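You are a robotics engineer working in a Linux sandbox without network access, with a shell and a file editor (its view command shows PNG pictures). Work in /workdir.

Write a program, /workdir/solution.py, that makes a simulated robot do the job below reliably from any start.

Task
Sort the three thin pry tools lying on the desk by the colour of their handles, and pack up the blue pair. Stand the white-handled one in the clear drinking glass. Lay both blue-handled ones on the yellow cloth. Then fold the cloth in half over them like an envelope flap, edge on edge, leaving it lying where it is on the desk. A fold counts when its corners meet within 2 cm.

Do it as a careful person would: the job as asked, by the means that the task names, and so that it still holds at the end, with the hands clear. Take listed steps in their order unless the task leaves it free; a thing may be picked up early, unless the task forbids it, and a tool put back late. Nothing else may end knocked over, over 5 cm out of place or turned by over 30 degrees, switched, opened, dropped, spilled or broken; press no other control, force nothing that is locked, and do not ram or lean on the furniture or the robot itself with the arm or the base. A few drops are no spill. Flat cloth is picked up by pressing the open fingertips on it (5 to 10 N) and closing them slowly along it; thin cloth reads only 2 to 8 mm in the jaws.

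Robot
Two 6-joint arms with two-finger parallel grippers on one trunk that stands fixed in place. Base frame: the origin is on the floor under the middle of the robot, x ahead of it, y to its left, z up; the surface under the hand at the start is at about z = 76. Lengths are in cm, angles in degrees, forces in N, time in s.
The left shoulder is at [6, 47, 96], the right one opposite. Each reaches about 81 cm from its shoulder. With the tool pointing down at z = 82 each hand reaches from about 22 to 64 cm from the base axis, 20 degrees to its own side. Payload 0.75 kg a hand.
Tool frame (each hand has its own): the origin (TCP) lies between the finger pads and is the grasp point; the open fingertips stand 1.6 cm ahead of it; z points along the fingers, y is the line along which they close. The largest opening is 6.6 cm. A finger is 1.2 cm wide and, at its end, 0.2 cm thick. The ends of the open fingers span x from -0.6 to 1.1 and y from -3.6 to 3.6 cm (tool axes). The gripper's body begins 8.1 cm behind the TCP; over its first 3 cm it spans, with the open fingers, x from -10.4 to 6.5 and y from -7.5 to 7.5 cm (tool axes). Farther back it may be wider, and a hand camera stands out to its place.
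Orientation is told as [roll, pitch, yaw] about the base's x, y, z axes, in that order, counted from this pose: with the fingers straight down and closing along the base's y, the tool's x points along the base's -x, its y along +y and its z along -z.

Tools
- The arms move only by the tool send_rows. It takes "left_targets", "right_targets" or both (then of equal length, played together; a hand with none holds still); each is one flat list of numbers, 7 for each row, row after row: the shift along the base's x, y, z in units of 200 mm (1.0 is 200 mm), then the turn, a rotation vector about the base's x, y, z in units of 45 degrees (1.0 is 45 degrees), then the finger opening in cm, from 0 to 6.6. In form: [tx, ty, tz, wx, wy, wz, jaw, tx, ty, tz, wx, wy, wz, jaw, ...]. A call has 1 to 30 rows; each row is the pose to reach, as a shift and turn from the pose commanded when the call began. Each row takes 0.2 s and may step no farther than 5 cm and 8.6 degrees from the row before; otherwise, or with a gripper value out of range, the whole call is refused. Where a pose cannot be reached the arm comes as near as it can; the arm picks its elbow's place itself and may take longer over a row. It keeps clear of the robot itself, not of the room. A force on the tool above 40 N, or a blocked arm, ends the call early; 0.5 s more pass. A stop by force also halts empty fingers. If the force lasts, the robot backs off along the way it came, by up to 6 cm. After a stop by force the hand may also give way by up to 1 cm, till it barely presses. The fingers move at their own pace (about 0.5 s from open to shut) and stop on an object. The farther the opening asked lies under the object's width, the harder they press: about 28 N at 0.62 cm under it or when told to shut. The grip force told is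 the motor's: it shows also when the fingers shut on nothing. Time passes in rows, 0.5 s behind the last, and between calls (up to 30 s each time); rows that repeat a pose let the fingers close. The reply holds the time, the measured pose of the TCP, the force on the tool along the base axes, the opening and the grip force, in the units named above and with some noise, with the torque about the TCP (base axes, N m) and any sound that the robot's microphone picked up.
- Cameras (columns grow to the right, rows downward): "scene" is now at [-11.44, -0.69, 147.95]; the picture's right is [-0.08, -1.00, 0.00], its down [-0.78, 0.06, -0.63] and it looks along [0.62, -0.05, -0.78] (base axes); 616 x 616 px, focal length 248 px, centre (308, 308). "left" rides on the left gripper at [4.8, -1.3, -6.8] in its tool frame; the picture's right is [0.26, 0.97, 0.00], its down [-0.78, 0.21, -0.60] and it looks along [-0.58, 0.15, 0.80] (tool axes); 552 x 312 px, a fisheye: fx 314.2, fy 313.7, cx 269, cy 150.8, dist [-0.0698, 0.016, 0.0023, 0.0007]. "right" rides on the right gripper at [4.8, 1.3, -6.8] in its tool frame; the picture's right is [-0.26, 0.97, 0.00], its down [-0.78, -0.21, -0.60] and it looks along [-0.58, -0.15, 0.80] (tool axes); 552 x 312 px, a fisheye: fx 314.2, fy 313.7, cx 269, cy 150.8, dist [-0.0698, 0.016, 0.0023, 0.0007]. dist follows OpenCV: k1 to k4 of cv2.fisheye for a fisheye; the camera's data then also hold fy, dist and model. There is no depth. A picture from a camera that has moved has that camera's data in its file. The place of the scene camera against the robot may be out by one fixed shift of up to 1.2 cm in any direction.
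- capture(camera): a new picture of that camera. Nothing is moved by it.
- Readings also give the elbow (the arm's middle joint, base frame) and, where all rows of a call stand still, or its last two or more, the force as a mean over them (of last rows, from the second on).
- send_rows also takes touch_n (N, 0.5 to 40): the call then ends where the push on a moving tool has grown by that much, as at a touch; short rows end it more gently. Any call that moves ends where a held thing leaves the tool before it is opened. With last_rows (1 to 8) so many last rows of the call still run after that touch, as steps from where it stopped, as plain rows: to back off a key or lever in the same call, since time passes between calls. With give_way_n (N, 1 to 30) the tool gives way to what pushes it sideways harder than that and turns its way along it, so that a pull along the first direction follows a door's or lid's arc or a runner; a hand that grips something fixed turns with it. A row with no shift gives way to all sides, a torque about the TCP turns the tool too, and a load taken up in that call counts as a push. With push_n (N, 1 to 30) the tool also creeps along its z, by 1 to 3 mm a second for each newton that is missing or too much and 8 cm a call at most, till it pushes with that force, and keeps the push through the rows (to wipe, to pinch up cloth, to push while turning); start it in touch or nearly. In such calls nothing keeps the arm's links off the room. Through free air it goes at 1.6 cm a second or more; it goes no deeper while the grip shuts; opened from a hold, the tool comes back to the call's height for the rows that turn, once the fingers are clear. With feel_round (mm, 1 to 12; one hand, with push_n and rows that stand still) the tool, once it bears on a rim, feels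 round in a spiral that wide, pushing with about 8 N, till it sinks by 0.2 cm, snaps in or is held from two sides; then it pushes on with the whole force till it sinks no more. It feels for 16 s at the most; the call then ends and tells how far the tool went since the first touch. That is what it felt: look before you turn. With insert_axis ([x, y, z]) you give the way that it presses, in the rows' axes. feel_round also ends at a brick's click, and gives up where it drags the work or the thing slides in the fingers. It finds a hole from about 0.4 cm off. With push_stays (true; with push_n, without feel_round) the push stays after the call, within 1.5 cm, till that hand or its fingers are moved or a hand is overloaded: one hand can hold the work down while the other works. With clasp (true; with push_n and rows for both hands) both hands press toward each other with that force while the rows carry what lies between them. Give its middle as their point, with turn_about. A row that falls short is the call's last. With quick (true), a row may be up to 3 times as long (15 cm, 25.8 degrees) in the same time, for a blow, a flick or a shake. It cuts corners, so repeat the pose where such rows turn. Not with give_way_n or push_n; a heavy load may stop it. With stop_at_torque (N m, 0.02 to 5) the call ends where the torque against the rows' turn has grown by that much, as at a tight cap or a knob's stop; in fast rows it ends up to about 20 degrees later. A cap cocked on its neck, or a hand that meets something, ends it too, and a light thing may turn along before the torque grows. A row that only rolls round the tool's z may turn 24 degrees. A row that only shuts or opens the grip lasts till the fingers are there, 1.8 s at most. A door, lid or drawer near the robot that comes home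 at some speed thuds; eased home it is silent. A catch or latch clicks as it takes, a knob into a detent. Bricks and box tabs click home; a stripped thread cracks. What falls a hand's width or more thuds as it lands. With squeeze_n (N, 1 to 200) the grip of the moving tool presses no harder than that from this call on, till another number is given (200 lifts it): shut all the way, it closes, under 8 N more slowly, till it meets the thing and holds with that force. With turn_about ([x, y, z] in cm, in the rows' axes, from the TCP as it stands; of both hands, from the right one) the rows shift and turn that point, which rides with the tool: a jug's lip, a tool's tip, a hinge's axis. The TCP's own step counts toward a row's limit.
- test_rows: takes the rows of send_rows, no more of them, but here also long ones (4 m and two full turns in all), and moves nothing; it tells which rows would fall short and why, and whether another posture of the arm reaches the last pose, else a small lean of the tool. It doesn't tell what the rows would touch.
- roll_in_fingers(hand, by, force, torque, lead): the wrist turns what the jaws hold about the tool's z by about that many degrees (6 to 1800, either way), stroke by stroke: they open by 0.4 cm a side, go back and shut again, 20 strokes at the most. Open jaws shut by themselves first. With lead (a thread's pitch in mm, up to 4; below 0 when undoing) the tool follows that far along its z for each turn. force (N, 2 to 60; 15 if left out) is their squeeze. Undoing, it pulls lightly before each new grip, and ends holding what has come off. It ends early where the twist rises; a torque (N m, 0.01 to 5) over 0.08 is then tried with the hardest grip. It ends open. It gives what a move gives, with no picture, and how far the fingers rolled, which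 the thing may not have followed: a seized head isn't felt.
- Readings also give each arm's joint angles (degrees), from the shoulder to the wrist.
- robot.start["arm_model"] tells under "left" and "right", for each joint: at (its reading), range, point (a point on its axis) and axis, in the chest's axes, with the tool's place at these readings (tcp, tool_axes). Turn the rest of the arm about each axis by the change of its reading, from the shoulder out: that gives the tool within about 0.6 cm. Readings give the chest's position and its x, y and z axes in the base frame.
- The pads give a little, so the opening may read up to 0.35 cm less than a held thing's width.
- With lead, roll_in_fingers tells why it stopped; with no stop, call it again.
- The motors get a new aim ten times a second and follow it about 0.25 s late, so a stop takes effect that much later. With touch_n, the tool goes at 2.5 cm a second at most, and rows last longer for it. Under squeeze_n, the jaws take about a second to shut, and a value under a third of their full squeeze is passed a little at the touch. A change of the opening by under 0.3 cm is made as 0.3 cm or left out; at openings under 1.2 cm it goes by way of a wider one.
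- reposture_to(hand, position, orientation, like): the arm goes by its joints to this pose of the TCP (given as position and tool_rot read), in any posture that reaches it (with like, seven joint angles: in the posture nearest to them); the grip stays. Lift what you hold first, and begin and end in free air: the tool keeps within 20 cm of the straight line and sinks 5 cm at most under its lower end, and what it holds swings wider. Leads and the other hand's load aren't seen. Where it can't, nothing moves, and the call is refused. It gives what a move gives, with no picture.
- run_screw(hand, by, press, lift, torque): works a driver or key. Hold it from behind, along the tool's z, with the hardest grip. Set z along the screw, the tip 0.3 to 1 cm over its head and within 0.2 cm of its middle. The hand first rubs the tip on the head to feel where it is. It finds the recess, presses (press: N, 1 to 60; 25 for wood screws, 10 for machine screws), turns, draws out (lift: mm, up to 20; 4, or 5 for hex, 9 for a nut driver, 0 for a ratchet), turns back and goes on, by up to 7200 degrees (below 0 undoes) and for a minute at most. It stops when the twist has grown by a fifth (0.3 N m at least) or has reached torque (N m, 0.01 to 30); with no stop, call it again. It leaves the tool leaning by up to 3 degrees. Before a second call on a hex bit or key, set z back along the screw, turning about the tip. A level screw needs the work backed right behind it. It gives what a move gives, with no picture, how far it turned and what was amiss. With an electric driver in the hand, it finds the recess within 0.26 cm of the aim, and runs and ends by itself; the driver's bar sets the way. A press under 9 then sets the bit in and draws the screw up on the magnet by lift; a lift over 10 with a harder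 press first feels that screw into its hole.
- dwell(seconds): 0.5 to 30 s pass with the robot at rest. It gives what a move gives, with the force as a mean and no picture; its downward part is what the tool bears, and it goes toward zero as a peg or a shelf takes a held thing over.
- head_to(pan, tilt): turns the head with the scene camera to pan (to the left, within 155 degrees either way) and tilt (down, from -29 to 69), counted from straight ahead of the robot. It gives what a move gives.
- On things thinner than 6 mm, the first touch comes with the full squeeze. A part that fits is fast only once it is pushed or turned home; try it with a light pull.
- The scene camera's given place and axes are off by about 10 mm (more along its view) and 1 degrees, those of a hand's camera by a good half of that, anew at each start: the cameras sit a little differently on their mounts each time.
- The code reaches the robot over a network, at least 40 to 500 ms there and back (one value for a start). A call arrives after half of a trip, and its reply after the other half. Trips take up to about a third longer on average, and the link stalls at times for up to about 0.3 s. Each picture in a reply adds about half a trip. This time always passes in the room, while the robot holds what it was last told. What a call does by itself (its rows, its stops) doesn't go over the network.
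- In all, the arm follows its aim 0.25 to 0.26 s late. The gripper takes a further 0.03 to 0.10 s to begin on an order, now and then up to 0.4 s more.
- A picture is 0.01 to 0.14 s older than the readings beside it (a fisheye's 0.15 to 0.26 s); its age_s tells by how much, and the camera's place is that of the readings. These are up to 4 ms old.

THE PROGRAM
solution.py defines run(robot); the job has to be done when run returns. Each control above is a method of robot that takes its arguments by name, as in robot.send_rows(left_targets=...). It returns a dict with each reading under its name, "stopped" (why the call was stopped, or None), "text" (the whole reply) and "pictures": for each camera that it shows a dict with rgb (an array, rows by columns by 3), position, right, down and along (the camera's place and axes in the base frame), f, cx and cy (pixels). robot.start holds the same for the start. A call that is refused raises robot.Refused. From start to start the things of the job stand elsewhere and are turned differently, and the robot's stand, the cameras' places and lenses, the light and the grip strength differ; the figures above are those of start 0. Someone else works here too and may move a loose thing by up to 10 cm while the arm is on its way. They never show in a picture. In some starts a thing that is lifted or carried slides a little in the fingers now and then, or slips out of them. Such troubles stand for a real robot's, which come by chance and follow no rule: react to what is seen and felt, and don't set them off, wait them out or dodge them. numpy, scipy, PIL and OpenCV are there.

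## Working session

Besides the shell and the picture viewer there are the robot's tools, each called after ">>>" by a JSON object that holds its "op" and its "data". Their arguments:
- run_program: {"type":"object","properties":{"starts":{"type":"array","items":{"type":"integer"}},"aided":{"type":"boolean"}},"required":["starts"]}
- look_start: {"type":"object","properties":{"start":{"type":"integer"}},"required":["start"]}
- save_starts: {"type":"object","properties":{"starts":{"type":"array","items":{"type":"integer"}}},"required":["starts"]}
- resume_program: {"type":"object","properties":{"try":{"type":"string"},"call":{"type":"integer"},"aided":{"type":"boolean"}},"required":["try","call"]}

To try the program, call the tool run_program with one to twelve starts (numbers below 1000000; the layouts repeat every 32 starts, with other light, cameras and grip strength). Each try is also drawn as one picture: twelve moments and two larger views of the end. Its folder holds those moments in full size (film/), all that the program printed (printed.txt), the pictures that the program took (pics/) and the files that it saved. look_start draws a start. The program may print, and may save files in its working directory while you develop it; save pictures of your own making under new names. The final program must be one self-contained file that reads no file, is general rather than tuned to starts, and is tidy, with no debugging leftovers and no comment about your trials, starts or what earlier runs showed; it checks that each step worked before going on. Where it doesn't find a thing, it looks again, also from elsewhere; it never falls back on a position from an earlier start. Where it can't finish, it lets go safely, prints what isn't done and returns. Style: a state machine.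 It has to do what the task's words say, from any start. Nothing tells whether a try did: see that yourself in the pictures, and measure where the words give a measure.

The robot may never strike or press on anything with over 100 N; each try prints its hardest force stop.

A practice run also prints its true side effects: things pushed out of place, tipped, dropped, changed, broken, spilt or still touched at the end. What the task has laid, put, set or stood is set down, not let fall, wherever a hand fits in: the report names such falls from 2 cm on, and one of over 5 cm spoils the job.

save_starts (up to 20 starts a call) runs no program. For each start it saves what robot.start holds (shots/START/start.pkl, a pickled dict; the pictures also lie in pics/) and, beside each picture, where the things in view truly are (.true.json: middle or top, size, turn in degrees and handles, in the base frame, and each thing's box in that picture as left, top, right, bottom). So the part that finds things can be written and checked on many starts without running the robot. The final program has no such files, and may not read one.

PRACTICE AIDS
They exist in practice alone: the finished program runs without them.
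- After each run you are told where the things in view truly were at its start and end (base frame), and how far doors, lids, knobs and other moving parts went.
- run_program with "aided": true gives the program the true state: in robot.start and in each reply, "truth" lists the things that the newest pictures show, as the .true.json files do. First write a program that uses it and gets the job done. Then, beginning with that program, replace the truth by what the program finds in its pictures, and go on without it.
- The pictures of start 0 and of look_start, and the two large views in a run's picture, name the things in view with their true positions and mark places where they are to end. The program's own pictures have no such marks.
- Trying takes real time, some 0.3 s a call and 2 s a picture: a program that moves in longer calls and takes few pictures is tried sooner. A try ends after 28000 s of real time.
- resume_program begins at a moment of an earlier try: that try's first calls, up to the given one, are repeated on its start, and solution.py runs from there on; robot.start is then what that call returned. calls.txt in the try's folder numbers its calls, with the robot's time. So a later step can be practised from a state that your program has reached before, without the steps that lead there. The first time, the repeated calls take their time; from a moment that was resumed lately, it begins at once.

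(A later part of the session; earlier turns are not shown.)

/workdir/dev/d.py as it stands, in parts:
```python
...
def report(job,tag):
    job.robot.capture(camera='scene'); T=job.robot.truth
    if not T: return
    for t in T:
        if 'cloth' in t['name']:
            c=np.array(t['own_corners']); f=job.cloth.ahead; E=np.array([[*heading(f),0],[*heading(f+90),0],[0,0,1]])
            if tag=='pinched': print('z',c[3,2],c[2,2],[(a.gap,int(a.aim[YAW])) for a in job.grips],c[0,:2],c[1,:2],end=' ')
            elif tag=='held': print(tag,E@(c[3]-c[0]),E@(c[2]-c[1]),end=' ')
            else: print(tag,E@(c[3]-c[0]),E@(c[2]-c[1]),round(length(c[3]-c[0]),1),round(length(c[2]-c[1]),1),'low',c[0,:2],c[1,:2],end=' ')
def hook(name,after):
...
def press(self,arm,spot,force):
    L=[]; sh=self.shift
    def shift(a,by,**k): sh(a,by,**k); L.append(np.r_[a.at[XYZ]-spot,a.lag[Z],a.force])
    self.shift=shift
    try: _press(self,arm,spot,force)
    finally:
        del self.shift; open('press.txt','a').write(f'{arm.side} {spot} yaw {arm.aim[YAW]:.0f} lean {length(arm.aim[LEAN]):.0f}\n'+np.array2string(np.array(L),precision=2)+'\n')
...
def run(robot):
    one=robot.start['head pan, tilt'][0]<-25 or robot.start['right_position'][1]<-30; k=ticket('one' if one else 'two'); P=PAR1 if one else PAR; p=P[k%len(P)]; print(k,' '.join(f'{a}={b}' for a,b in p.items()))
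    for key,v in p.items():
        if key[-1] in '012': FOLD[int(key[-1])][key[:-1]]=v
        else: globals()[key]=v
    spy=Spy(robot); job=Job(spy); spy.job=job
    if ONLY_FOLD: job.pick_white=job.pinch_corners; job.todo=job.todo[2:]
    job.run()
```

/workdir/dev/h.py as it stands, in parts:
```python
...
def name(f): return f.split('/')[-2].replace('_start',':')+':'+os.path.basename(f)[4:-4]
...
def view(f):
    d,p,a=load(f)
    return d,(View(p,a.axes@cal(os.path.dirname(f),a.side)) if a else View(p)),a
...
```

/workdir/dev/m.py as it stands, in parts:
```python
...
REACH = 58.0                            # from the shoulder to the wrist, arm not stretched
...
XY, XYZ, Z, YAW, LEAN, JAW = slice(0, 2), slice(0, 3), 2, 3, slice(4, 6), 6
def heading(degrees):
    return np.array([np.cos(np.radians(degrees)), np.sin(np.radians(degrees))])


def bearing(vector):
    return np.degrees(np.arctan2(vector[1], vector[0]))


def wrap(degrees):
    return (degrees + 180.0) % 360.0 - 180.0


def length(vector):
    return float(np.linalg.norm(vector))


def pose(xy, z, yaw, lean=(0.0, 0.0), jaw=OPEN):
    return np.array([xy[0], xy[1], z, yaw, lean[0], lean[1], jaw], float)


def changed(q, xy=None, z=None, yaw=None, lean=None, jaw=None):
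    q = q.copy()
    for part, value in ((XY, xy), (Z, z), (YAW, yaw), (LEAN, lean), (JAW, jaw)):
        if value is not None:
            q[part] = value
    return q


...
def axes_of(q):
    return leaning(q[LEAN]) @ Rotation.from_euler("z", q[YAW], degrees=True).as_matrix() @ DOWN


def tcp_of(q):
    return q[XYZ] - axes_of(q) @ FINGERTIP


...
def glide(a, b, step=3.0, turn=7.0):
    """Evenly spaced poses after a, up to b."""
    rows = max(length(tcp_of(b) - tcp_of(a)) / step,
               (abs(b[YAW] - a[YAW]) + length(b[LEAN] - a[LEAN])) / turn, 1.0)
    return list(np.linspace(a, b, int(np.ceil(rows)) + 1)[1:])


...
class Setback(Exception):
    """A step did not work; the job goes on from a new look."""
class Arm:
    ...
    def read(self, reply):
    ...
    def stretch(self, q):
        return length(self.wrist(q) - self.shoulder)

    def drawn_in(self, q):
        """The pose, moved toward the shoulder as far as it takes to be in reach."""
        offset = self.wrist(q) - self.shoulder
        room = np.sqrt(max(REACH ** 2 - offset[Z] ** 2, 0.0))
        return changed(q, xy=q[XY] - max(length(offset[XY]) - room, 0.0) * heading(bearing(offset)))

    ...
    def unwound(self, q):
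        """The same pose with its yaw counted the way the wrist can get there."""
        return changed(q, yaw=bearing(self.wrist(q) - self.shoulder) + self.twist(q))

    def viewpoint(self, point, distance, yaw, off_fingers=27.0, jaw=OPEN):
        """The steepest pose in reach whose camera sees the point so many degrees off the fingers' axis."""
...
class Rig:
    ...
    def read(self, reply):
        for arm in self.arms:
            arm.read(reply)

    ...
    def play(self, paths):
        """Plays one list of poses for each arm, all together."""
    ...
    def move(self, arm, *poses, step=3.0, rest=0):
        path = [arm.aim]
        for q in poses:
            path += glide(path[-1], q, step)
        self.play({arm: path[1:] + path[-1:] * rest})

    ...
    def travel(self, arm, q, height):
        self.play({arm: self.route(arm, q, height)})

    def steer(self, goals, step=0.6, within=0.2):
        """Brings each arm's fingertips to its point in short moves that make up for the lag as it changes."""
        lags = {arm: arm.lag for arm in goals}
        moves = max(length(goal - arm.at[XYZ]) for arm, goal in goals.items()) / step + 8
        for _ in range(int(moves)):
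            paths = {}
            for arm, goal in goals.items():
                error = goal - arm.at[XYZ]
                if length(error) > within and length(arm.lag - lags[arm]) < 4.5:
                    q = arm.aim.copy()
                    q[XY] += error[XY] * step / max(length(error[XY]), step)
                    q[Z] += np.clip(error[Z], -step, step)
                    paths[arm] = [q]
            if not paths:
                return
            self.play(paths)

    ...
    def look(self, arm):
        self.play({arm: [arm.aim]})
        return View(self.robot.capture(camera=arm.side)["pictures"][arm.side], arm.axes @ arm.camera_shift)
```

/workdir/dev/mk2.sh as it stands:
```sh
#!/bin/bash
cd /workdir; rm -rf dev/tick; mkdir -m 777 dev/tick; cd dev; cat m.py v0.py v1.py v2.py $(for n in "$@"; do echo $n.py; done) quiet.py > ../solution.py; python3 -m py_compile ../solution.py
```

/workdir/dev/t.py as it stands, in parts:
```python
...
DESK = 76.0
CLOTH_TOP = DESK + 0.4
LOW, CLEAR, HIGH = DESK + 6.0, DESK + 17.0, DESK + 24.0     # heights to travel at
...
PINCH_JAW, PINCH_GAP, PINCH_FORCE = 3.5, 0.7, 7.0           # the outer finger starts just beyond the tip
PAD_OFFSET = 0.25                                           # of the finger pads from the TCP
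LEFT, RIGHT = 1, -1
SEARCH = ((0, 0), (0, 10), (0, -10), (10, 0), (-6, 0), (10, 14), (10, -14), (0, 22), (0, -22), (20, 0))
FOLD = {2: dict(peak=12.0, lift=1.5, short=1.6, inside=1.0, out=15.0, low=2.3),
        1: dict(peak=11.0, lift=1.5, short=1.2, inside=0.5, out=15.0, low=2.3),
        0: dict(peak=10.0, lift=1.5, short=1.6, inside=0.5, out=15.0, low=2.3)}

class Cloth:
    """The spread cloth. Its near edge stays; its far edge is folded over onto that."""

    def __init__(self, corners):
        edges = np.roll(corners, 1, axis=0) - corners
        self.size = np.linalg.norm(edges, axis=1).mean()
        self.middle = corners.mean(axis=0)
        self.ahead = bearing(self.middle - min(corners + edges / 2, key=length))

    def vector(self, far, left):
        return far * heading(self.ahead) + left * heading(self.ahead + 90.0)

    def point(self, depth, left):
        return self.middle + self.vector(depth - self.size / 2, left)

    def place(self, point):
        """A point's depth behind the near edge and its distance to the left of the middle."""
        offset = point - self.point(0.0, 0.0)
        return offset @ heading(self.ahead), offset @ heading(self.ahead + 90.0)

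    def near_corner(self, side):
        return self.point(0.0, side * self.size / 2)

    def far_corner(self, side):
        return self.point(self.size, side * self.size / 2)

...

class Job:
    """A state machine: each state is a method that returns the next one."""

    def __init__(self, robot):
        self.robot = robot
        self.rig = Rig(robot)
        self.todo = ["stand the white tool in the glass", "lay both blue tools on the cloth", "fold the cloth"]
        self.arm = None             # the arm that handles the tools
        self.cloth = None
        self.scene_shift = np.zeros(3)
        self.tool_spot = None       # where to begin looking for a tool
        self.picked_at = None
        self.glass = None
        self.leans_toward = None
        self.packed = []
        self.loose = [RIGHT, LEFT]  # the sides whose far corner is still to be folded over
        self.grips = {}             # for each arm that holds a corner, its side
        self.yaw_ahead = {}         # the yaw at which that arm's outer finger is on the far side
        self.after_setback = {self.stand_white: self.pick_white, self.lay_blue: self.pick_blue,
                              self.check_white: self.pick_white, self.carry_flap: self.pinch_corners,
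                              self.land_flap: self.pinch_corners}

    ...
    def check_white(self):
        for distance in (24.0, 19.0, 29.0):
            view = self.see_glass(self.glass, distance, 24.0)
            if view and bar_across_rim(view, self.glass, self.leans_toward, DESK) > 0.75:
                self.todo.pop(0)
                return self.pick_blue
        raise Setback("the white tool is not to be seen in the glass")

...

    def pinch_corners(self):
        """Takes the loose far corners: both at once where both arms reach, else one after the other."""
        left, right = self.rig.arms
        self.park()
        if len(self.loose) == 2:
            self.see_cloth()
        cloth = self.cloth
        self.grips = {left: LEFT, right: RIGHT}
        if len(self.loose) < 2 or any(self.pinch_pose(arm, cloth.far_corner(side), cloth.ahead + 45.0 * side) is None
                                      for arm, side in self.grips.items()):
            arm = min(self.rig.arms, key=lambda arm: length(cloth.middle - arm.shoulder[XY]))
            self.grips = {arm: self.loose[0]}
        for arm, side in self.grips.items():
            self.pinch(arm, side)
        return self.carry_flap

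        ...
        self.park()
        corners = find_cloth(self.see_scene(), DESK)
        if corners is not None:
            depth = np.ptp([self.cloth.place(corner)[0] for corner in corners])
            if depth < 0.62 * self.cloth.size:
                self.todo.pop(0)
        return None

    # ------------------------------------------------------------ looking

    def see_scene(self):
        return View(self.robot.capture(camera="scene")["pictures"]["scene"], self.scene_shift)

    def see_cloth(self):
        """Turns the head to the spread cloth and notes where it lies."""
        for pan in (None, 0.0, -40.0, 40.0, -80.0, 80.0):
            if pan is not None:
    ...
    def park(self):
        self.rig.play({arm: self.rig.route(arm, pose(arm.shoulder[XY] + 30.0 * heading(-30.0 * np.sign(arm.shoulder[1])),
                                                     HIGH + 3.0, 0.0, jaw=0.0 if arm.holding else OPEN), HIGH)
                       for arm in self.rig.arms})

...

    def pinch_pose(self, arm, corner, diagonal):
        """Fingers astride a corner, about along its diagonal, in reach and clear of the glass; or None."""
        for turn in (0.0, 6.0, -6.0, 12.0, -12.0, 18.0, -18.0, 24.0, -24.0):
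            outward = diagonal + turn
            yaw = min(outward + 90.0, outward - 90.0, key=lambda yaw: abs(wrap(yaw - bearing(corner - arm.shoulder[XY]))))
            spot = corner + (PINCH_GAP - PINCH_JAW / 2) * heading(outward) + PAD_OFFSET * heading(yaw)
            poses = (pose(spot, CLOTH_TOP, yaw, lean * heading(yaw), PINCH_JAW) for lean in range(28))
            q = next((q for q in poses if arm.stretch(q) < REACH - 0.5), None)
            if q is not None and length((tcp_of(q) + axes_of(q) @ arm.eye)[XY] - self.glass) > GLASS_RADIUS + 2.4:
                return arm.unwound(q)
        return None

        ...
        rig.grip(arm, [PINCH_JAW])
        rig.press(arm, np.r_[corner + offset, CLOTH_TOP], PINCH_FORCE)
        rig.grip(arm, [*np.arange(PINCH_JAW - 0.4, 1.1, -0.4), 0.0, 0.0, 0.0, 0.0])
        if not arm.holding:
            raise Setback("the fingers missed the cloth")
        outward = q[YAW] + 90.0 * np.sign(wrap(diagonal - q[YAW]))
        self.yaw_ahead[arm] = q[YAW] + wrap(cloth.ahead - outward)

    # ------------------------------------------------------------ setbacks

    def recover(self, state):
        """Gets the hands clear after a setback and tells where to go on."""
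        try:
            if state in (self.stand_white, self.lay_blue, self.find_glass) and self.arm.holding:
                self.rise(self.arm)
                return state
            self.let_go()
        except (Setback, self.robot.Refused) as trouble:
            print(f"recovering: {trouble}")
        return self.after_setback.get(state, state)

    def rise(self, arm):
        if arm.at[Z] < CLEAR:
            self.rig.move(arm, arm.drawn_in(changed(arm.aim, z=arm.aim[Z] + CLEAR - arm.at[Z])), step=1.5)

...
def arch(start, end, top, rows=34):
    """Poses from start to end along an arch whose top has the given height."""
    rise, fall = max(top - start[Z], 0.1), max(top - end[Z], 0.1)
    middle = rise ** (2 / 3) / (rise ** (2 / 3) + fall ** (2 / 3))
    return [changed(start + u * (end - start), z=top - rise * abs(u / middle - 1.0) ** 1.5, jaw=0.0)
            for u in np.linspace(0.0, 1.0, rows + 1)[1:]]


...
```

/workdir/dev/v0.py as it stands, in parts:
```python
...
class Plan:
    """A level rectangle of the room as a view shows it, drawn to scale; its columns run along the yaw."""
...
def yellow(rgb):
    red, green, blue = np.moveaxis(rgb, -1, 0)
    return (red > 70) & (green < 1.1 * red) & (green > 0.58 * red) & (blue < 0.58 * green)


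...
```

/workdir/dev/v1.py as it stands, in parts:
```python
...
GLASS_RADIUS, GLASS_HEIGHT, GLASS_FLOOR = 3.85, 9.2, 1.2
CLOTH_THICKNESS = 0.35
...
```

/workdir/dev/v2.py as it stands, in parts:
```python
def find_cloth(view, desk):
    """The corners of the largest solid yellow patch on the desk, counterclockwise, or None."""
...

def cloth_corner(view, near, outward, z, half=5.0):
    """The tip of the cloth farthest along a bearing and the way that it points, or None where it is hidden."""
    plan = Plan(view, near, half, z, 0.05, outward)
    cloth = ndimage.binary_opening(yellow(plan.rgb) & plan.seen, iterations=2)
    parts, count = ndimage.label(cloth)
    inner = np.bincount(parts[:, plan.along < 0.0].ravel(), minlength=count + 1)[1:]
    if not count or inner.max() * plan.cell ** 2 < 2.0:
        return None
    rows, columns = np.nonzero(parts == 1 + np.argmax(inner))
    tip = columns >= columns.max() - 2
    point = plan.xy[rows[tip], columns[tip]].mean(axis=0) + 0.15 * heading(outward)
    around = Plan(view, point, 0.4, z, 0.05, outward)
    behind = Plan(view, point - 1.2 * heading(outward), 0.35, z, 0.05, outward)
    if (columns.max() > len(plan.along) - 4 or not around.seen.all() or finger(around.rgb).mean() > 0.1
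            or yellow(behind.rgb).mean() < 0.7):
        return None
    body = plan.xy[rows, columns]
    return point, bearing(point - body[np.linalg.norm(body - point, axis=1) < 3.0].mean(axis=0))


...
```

View /workdir/dev/a.png

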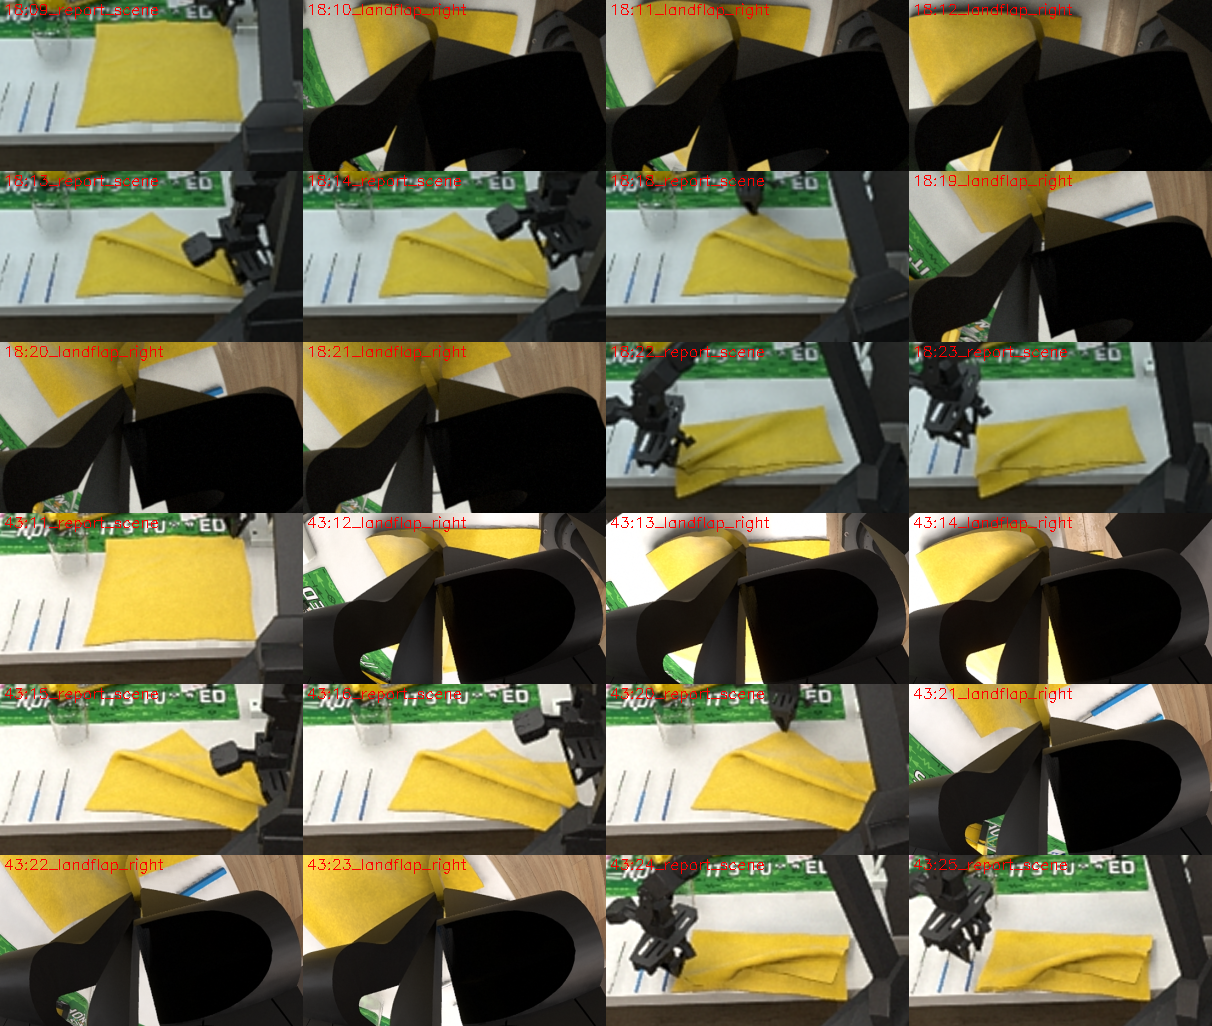

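```bash
cd /workdir; python3 - <<'E'
s=open('dev/t.py').read()
a=s.index('FOLD = {'); b=s.index('\n\nclass Cloth')
s=s[:a]+'''FOLD = {2: dict(peak=12.0, lift=1.5, short=1.2, inside=1.1, out=33.0, low=2.3),
        1: dict(peak=14.0, lift=4.0, short=1.2, inside=1.1, out=33.0, low=2.3),
        0: dict(peak=11.0, lift=1.5, short=1.2, inside=1.1, out=38.0, low=2.3)}
'''+s[b:]
s=s.replace('''class Job:
''','''class Grip:
    """A hand's hold on a far corner of the cloth."""

    def __init__(self, side, corner, diagonal):
        self.side, self.corner, self.diagonal = side, corner, diagonal
        self.target = None      # the near corner that it goes to
        self.yaw_ahead = None   # the hand's yaw with the outer finger on the far side


class Job:
''')
a=s.index('    def pinch_corners'); b=s.index('    # ------------------------------------------------------------ looking')
s=s[:a]+'''    def check_cloth(self):
        """Sees how far the fold has got and chooses the corners to take: both, where both arms reach."""
        left, right = self.rig.arms
        self.park()
        scene = self.see_scene()
        self.grips = {}
        corners = find_cloth(scene, DESK)
        if corners is not None and is_square(corners):
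            self.cloth, self.landed = Cloth(corners), []
        cloth = self.cloth
        tip = farthest_cloth(scene, cloth.point(cloth.size / 4, 0.0), cloth.ahead, DESK)
        if tip is None:
            self.see_cloth()
            return self.check_cloth
        depth, aside = cloth.place(tip)
        nearer = min(left, right, key=lambda arm: length(cloth.middle - arm.shoulder[XY]))
        if depth < 0.64 * cloth.size:
            self.todo.pop(0)
            return None
        if corners is not None and is_square(corners):
            self.grips = {arm: Grip(side, cloth.far_corner(side), cloth.ahead + 45.0 * side)
                          for arm, side in ((left, LEFT), (right, RIGHT))}
            if any(self.pinch_pose(arm, grip) is None for arm, grip in self.grips.items()):
                self.grips = {nearer: self.grips[nearer]}
        elif len(self.landed) < 2:
            side = -self.landed[0] if self.landed else np.sign(aside)
            self.grips = {nearer: Grip(side, tip, cloth.ahead)}
        else:
            return None
        return self.pinch_corners

    def pinch_corners(self):
        for arm, grip in self.grips.items():
            self.pinch(arm, grip)
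        return self.carry_flap

    def carry_flap(self):
        """Carries the held corners over in an arch, turning the hands so that the cloth hangs untwisted."""
        cloth = self.cloth
        p = FOLD[len(self.grips) - len(self.landed)]
        self.rig.steer({arm: np.r_[arm.at[XY] + cloth.vector(-0.8, 0.0), DESK + 3.5]
                        for arm in self.grips if arm.at[Z] < DESK + 2.0}, 1.0, 0.9)
        arches = {}
        for arm, grip in self.grips.items():
            grip.target = cloth.near_corner(grip.side)
            end = pose(self.over_target(grip, 8.0), DESK + 8.0 + p["lift"],
                       grip.yaw_ahead - grip.side * p["out"], cloth.vector(5.0, 0.0))
            while arm.stretch(end) > REACH - 1.0 and length(end[LEAN]) < 30.0:
                end[LEAN] += heading(bearing(end[XY] - arm.shoulder[XY]))
            top = min(DESK + p["peak"] + 1.0, end[Z] + length(end[XY] - arm.at[XY]) / 2)
            arches[arm] = arch(arm.at, end, top)
        self.rig.play(arches)
        return self.land_flap

    def over_target(self, grip, before):
        p = FOLD[len(self.grips) - len(self.landed)]
        return (grip.target + self.cloth.vector(p["short"], -grip.side * p["inside"])
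                + max(before - p["short"], 0.0) * heading(bearing(grip.corner - grip.target)))

    def land_flap(self):
        """Draws the held corners down to the near corners, watching where those lie."""
        rig, cloth, grips = self.rig, self.cloth, self.grips
        p = FOLD[len(grips) - len(self.landed)]
        for before, height in ((5.0, 5.0 + p["lift"]), (p["short"] + 0.8, p["low"] + 0.1 + 0.6 * p["lift"]), (0.0, p["low"])):
            for arm, grip in grips.items():
                found = cloth_corner(rig.look(arm), grip.target, cloth.ahead + 135.0 * grip.side, CLOTH_TOP)
                if found:
                    grip.target = found[0]
            rig.steer({arm: np.r_[self.over_target(grip, before), DESK + height] for arm, grip in grips.items()}, 0.7)
        if not all(arm.holding for arm in grips):
            raise Setback("a corner slipped out of the fingers")
        return self.release_flap

    def release_flap(self):
        rig, cloth, grips = self.rig, self.cloth, self.grips
        rig.play({arm: list(np.linspace(arm.aim, changed(arm.aim, jaw=3.0), 6)[1:]) for arm in grips})
        self.landed += [grip.side for grip in grips.values()]
        rig.play({arm: glide(arm.aim, arm.drawn_in(changed(arm.aim, z=arm.aim[Z] + 8.0)), 1.0) for arm in grips})
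        return self.check_cloth

'''+s[b:]
a=s.index('    def pinch_pose'); b=s.index('    # ------------------------------------------------------------ setbacks')
s=s[:a]+'''    def pinch_pose(self, arm, grip):
        """Fingers astride a corner, about along its diagonal, in reach and clear of the glass; or None."""
        for turn in sorted(np.arange(-36.0, 37.0, 4.0), key=abs):
            outward = grip.diagonal + turn
            yaw = min(outward + 90.0, outward - 90.0,
                      key=lambda yaw: abs(wrap(yaw - bearing(grip.corner - arm.shoulder[XY]))))
            spot = grip.corner + (PINCH_GAP - PINCH_JAW / 2) * heading(outward) + PAD_OFFSET * heading(yaw)
            poses = (pose(spot, CLOTH_TOP, yaw, lean * heading(yaw), PINCH_JAW) for lean in range(28))
            q = next((q for q in poses if arm.stretch(q) < REACH - 0.5), None)
            if q is not None and length((tcp_of(q) + axes_of(q) @ arm.eye)[XY] - self.glass) > GLASS_RADIUS + 2.0:
                return arm.unwound(q)
        return None

    def pinch(self, arm, grip):
        """Slides a far corner against the outer finger, so that its tip rises into the jaws."""
        rig = self.rig
        for distance in (21.0, 28.0):
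            yaw = bearing(grip.corner - arm.shoulder[XY])
            rig.travel(arm, arm.viewpoint(np.r_[grip.corner, CLOTH_TOP], distance, yaw, 24.0), CLEAR)
            found = cloth_corner(rig.look(arm), grip.corner, grip.diagonal, CLOTH_TOP, 7.0)
            if found:
                break
        else:
            raise Setback("a far corner of the cloth is not to be seen")
        grip.corner = found[0]
        if abs(wrap(found[1] - grip.diagonal)) > 12.0:
            grip.diagonal = found[1]
        q = self.pinch_pose(arm, grip)
        if q is None:
            raise Setback("a far corner of the cloth is out of reach")
        offset = q[XY] - grip.corner
        rig.move(arm, *(arm.drawn_in(changed(q, z=z, jaw=2.6)) for z in (arm.aim[Z], LOW + 1.0)), step=2.0)
        for height in (3.4, 1.6):
            rig.steer({arm: np.r_[grip.corner + offset, CLOTH_TOP + height]}, 1.0, 0.25)
            found = cloth_corner(rig.look(arm), grip.corner, grip.diagonal, CLOTH_TOP, 3.5)
            if found:
                grip.corner = found[0]
            rig.steer({arm: np.r_[grip.corner + offset, CLOTH_TOP + height]}, 0.6)
        rig.grip(arm, [PINCH_JAW])
        rig.press(arm, np.r_[grip.corner + offset, CLOTH_TOP], PINCH_FORCE)
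        rig.grip(arm, [*np.arange(PINCH_JAW - 0.4, 1.1, -0.4), 0.0, 0.0, 0.0, 0.0])
        if not arm.holding:
            raise Setback("the fingers missed the cloth")
        outward = q[YAW] + 90.0 * np.sign(wrap(grip.diagonal - q[YAW]))
        grip.yaw_ahead = q[YAW] + wrap(self.cloth.ahead - outward)

'''+s[b:]
s=s.replace('''        self.loose = [RIGHT, LEFT]  # the sides whose far corner is still to be folded over
''','''        self.landed = []            # the sides whose far corner has been folded over
''')
s=s.replace("        self.grips = {}             # for each arm that holds a corner, its side\n        self.yaw_ahead = {}         # the yaw at which that arm's outer finger is on the far side\n","        self.grips = {}             # by arm\n")
s=s.replace("self.carry_flap: self.pinch_corners,\n                              self.land_flap: self.pinch_corners}","self.pinch_corners: self.check_cloth,\n                              self.carry_flap: self.check_cloth, self.land_flap: self.check_cloth,\n                              self.release_flap: self.check_cloth}")
s=s.replace('''        self.todo.pop(0)
        return self.pinch_corners
''','''        self.todo.pop(0)
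        return self.check_cloth
''')
s=s.replace('''    for _ in range(int(moves))''','''    for _ in range(int(moves))''')
s=s.replace('''        try:
            if state in (self.stand_white''','''        try:
            if state in (self.carry_flap, self.land_flap):
                empty = [arm for arm in self.grips if not arm.holding]
                if len(empty) < len(self.grips):
                    for arm in empty:
                        del self.grips[arm]
                        self.rig.grip(arm, [3.0])
                        self.rise(arm)
                    return state
            if state in (self.stand_white''')
open('dev/t.py','w').write(s)
s=open('dev/m.py').read()
s=s.replace("moves = max(length(goal - arm.at[XYZ]) for arm, goal in goals.items()) / step + 8","moves = max((length(goal - arm.at[XYZ]) for arm, goal in goals.items()), default=0.0) / step + 8")
open('dev/m.py','w').write(s)
s=open('dev/v2.py').read()
s=s.replace('''def cloth_corner(''','''def is_square(corners):
    sides = np.linalg.norm(np.roll(corners, 1, axis=0) - corners, axis=1)
    return sides.min() > 0.88 * sides.max()


def farthest_cloth(view, inside, toward, desk):
    """The point farthest toward a bearing of the yellow patch round a given point, or None."""
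    plan = Plan(view, inside, 36.0, desk + CLOTH_THICKNESS, 0.25, toward)
    parts, _ = ndimage.label(ndimage.binary_opening(yellow(plan.rgb) & plan.seen, iterations=3))
    near = np.bincount(parts[np.linalg.norm(plan.xy - inside, axis=2) < 8.0])[1:]
    if not near.any():
        return None
    rows, columns = np.nonzero(parts == 1 + np.argmax(near))
    tip = columns >= columns.max() - 2
    return plan.xy[rows[tip], columns[tip]].mean(axis=0)


def cloth_corner(''')
open('dev/v2.py','w').write(s)
s=open('dev/d.py').read()
s=s.replace("job.pick_white=job.pinch_corners","job.pick_white=job.check_cloth")
s=s.replace("[(a.gap,int(a.aim[YAW])) for a in job.grips],c[0,:2],c[1,:2],end=' ')","*[f'g{a.gap}/{a.aim[YAW]:.0f}' for a in job.grips],end=' '); job.c0=getattr(job,'c0',c)")
s=s.replace("'low',c[0,:2],c[1,:2],end=' ')","'drag',(E@(c[0]-job.c0[0]))[:2],(E@(c[1]-job.c0[1]))[:2],end=' ')")
open('dev/d.py','w').write(s)
E
cat > dev/t9.py <<'E'
exec(open('/workdir/dev/h.py').read())
for f in sorted(glob.glob('runs/02[57]*/cap_*_scene.pkl')):
    if not any(k in f for k in('checkfold','seecloth')) or 'cap_00' in f: continue
    d,v,a=view(f); c=[np.array(t['own_corners']) for t in d['truth'] if 'cloth' in t['name']]
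    if not c: continue
    c=c[0]; ah=-45 if c[0,1]<-30 else 0; ins=(c[0,:2]+c[1,:2])/2+8*heading(ah)
    k=find_cloth(v,76.); t=farthest_cloth(v,ins,ah,76.)
    print(name(f)[2:-12],None if k is None else int(is_square(k)), None if t is None else round((t-ins)@heading(ah)+8), round(max((c[:,:2]-ins)@heading(ah))+8),end=' | ')
E
python3 dev/t9.py | cut -c1-2500
cat > dev/p.py <<'E'
ONLY_FOLD=True
PAR=[dict(out2=45,short2=1.0,inside2=1.3),dict(out2=33)]
PAR1=[{},dict(peak1=16,lift1=5.5),dict(peak1=14,lift1=4,out1=15,short1=2.0,inside1=0.8)]
E
bash dev/mk2.sh t d p
```

```text
5:0:28_se 1 35 32 | 5:0:34_se 1 35 32 | 5:0:49_che 0 17 1 | 5:11:01_se 1 33 32 | 5:11:29_se 1 33 32 | 5:11:33_se 1 33 32 | 5:11:36_se 1 33 32 | 5:11:40_se 1 33 32 | 5:11:43_se 1 33 32 | 5:11:46_se 1 33 32 | 5:21:01_se 1 33 32 | 5:21:29_se 1 33 32 | 5:21:45_che 0 17 2 | 7:0:06_se 1 35 32 | 7:0:22_che 0 17 1 | 7:1:01_se 1 36 32 | 7:1:06_se 1 36 32 | 7:1:22_che 0 18 1 | 7:11:01_se 1 33 32 | 7:11:07_se 1 33 32 | 7:11:15_se None 25 27 | 7:11:16_se None 25 27 | 7:11:17_se None 25 27 | 7:11:18_se None None 27 | 7:11:19_se None 25 27 | 7:11:20_se None None 27 | 7:11:21_se None None 27 | 7:11:22_se None 25 27 | 7:11:23_se None 25 27 | 7:11:24_se None None 27 | 7:11:25_se None 25 27 | 7:11:26_se None None 27 | 7:11:27_se None None 27 | 7:11:28_se None 25 27 | 7:11:29_se None 25 27 | 7:11:30_se None None 27 | 7:11:31_se None 25 27 | 7:11:32_se None None 27 | 7:11:33_se None None 27 | 7:11:34_se None 25 27 | 7:11:35_se None 25 27 | 7:11:36_se None None 27 | 7:11:37_se None 25 27 | 7:11:38_se None None 27 | 7:11:39_se None None 27 | 7:11:40_se None 25 27 | 7:11:41_se None 25 27 | 7:11:42_se None None 27 | 7:11:43_se None 25 27 | 7:11:44_se None None 27 | 7:11:45_se None None 27 | 7:11:46_se None 25 27 | 7:11:47_se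 None 25 27 | 7:11:48_se None None 27 | 7:11:49_se None 25 27 | 7:11:50_se None None 27 | 7:18:05_se 1 33 32 | 7:18:24_che 0 18 3 | 7:2:01_se 1 31 32 | 7:2:07_se 1 31 32 | 7:2:23_che 0 14 1 | 7:20:01_se 1 35 32 | 7:20:07_se 1 35 32 | 7:20:23_che 0 18 1 | 7:21:01_se 1 33 32 | 7:21:07_se 1 33 32 | 7:43:01_se 1 33 32 | 7:43:07_se 1 33 32 | 7:43:26_che 0 17 2 | 7:50:01_se 1 36 32 | 7:50:06_se 1 36 32 | 7:50:14_se None 27 26 | 7:50:15_se None 27 26 | 7:50:16_se None 27 26 | 7:50:17_se None None 26 | 7:50:18_se None 28 26 | 7:50:19_se None None 26 | 7:50:20_se None None 26 | 7:50:21_se None 27 26 | 7:50:22_se None 27 26 | 7:50:23_se None None 26 | 7:50:24_se None 28 26 | 7:50:25_se None None 26 | 7:50:26_se None None 26 | 7:50:27_se None 26 26 | 7:50:28_se None 27 26 | 7:50:29_se None None 26 | 7:50:30_se None 28 26 | 7:50:31_se None None 26 | 7:50:32_se None None 26 | 7:50:33_se None 27 26 | 7:50:34_se None 27 26 | 7:50:35_se None None 26 | 7:50:36_se None 28 26 | 7:50:37_se None None 26 | 7:50:38_se None None 26 | 7:50:39_se None 27 26 | 7:50:40_se None 27 26 | 7:50:41_se None None 26 | 7:50:42_se None 28 26 | 7:50:43_se None None 26 | 7:50:44_se None None 26 | 7:50:45_se None 27 26 | 7:50:46_se None 27 26 | 7:50:47_se None None 26 | 7:50:48_se None 28 26 | 7:50:4
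```

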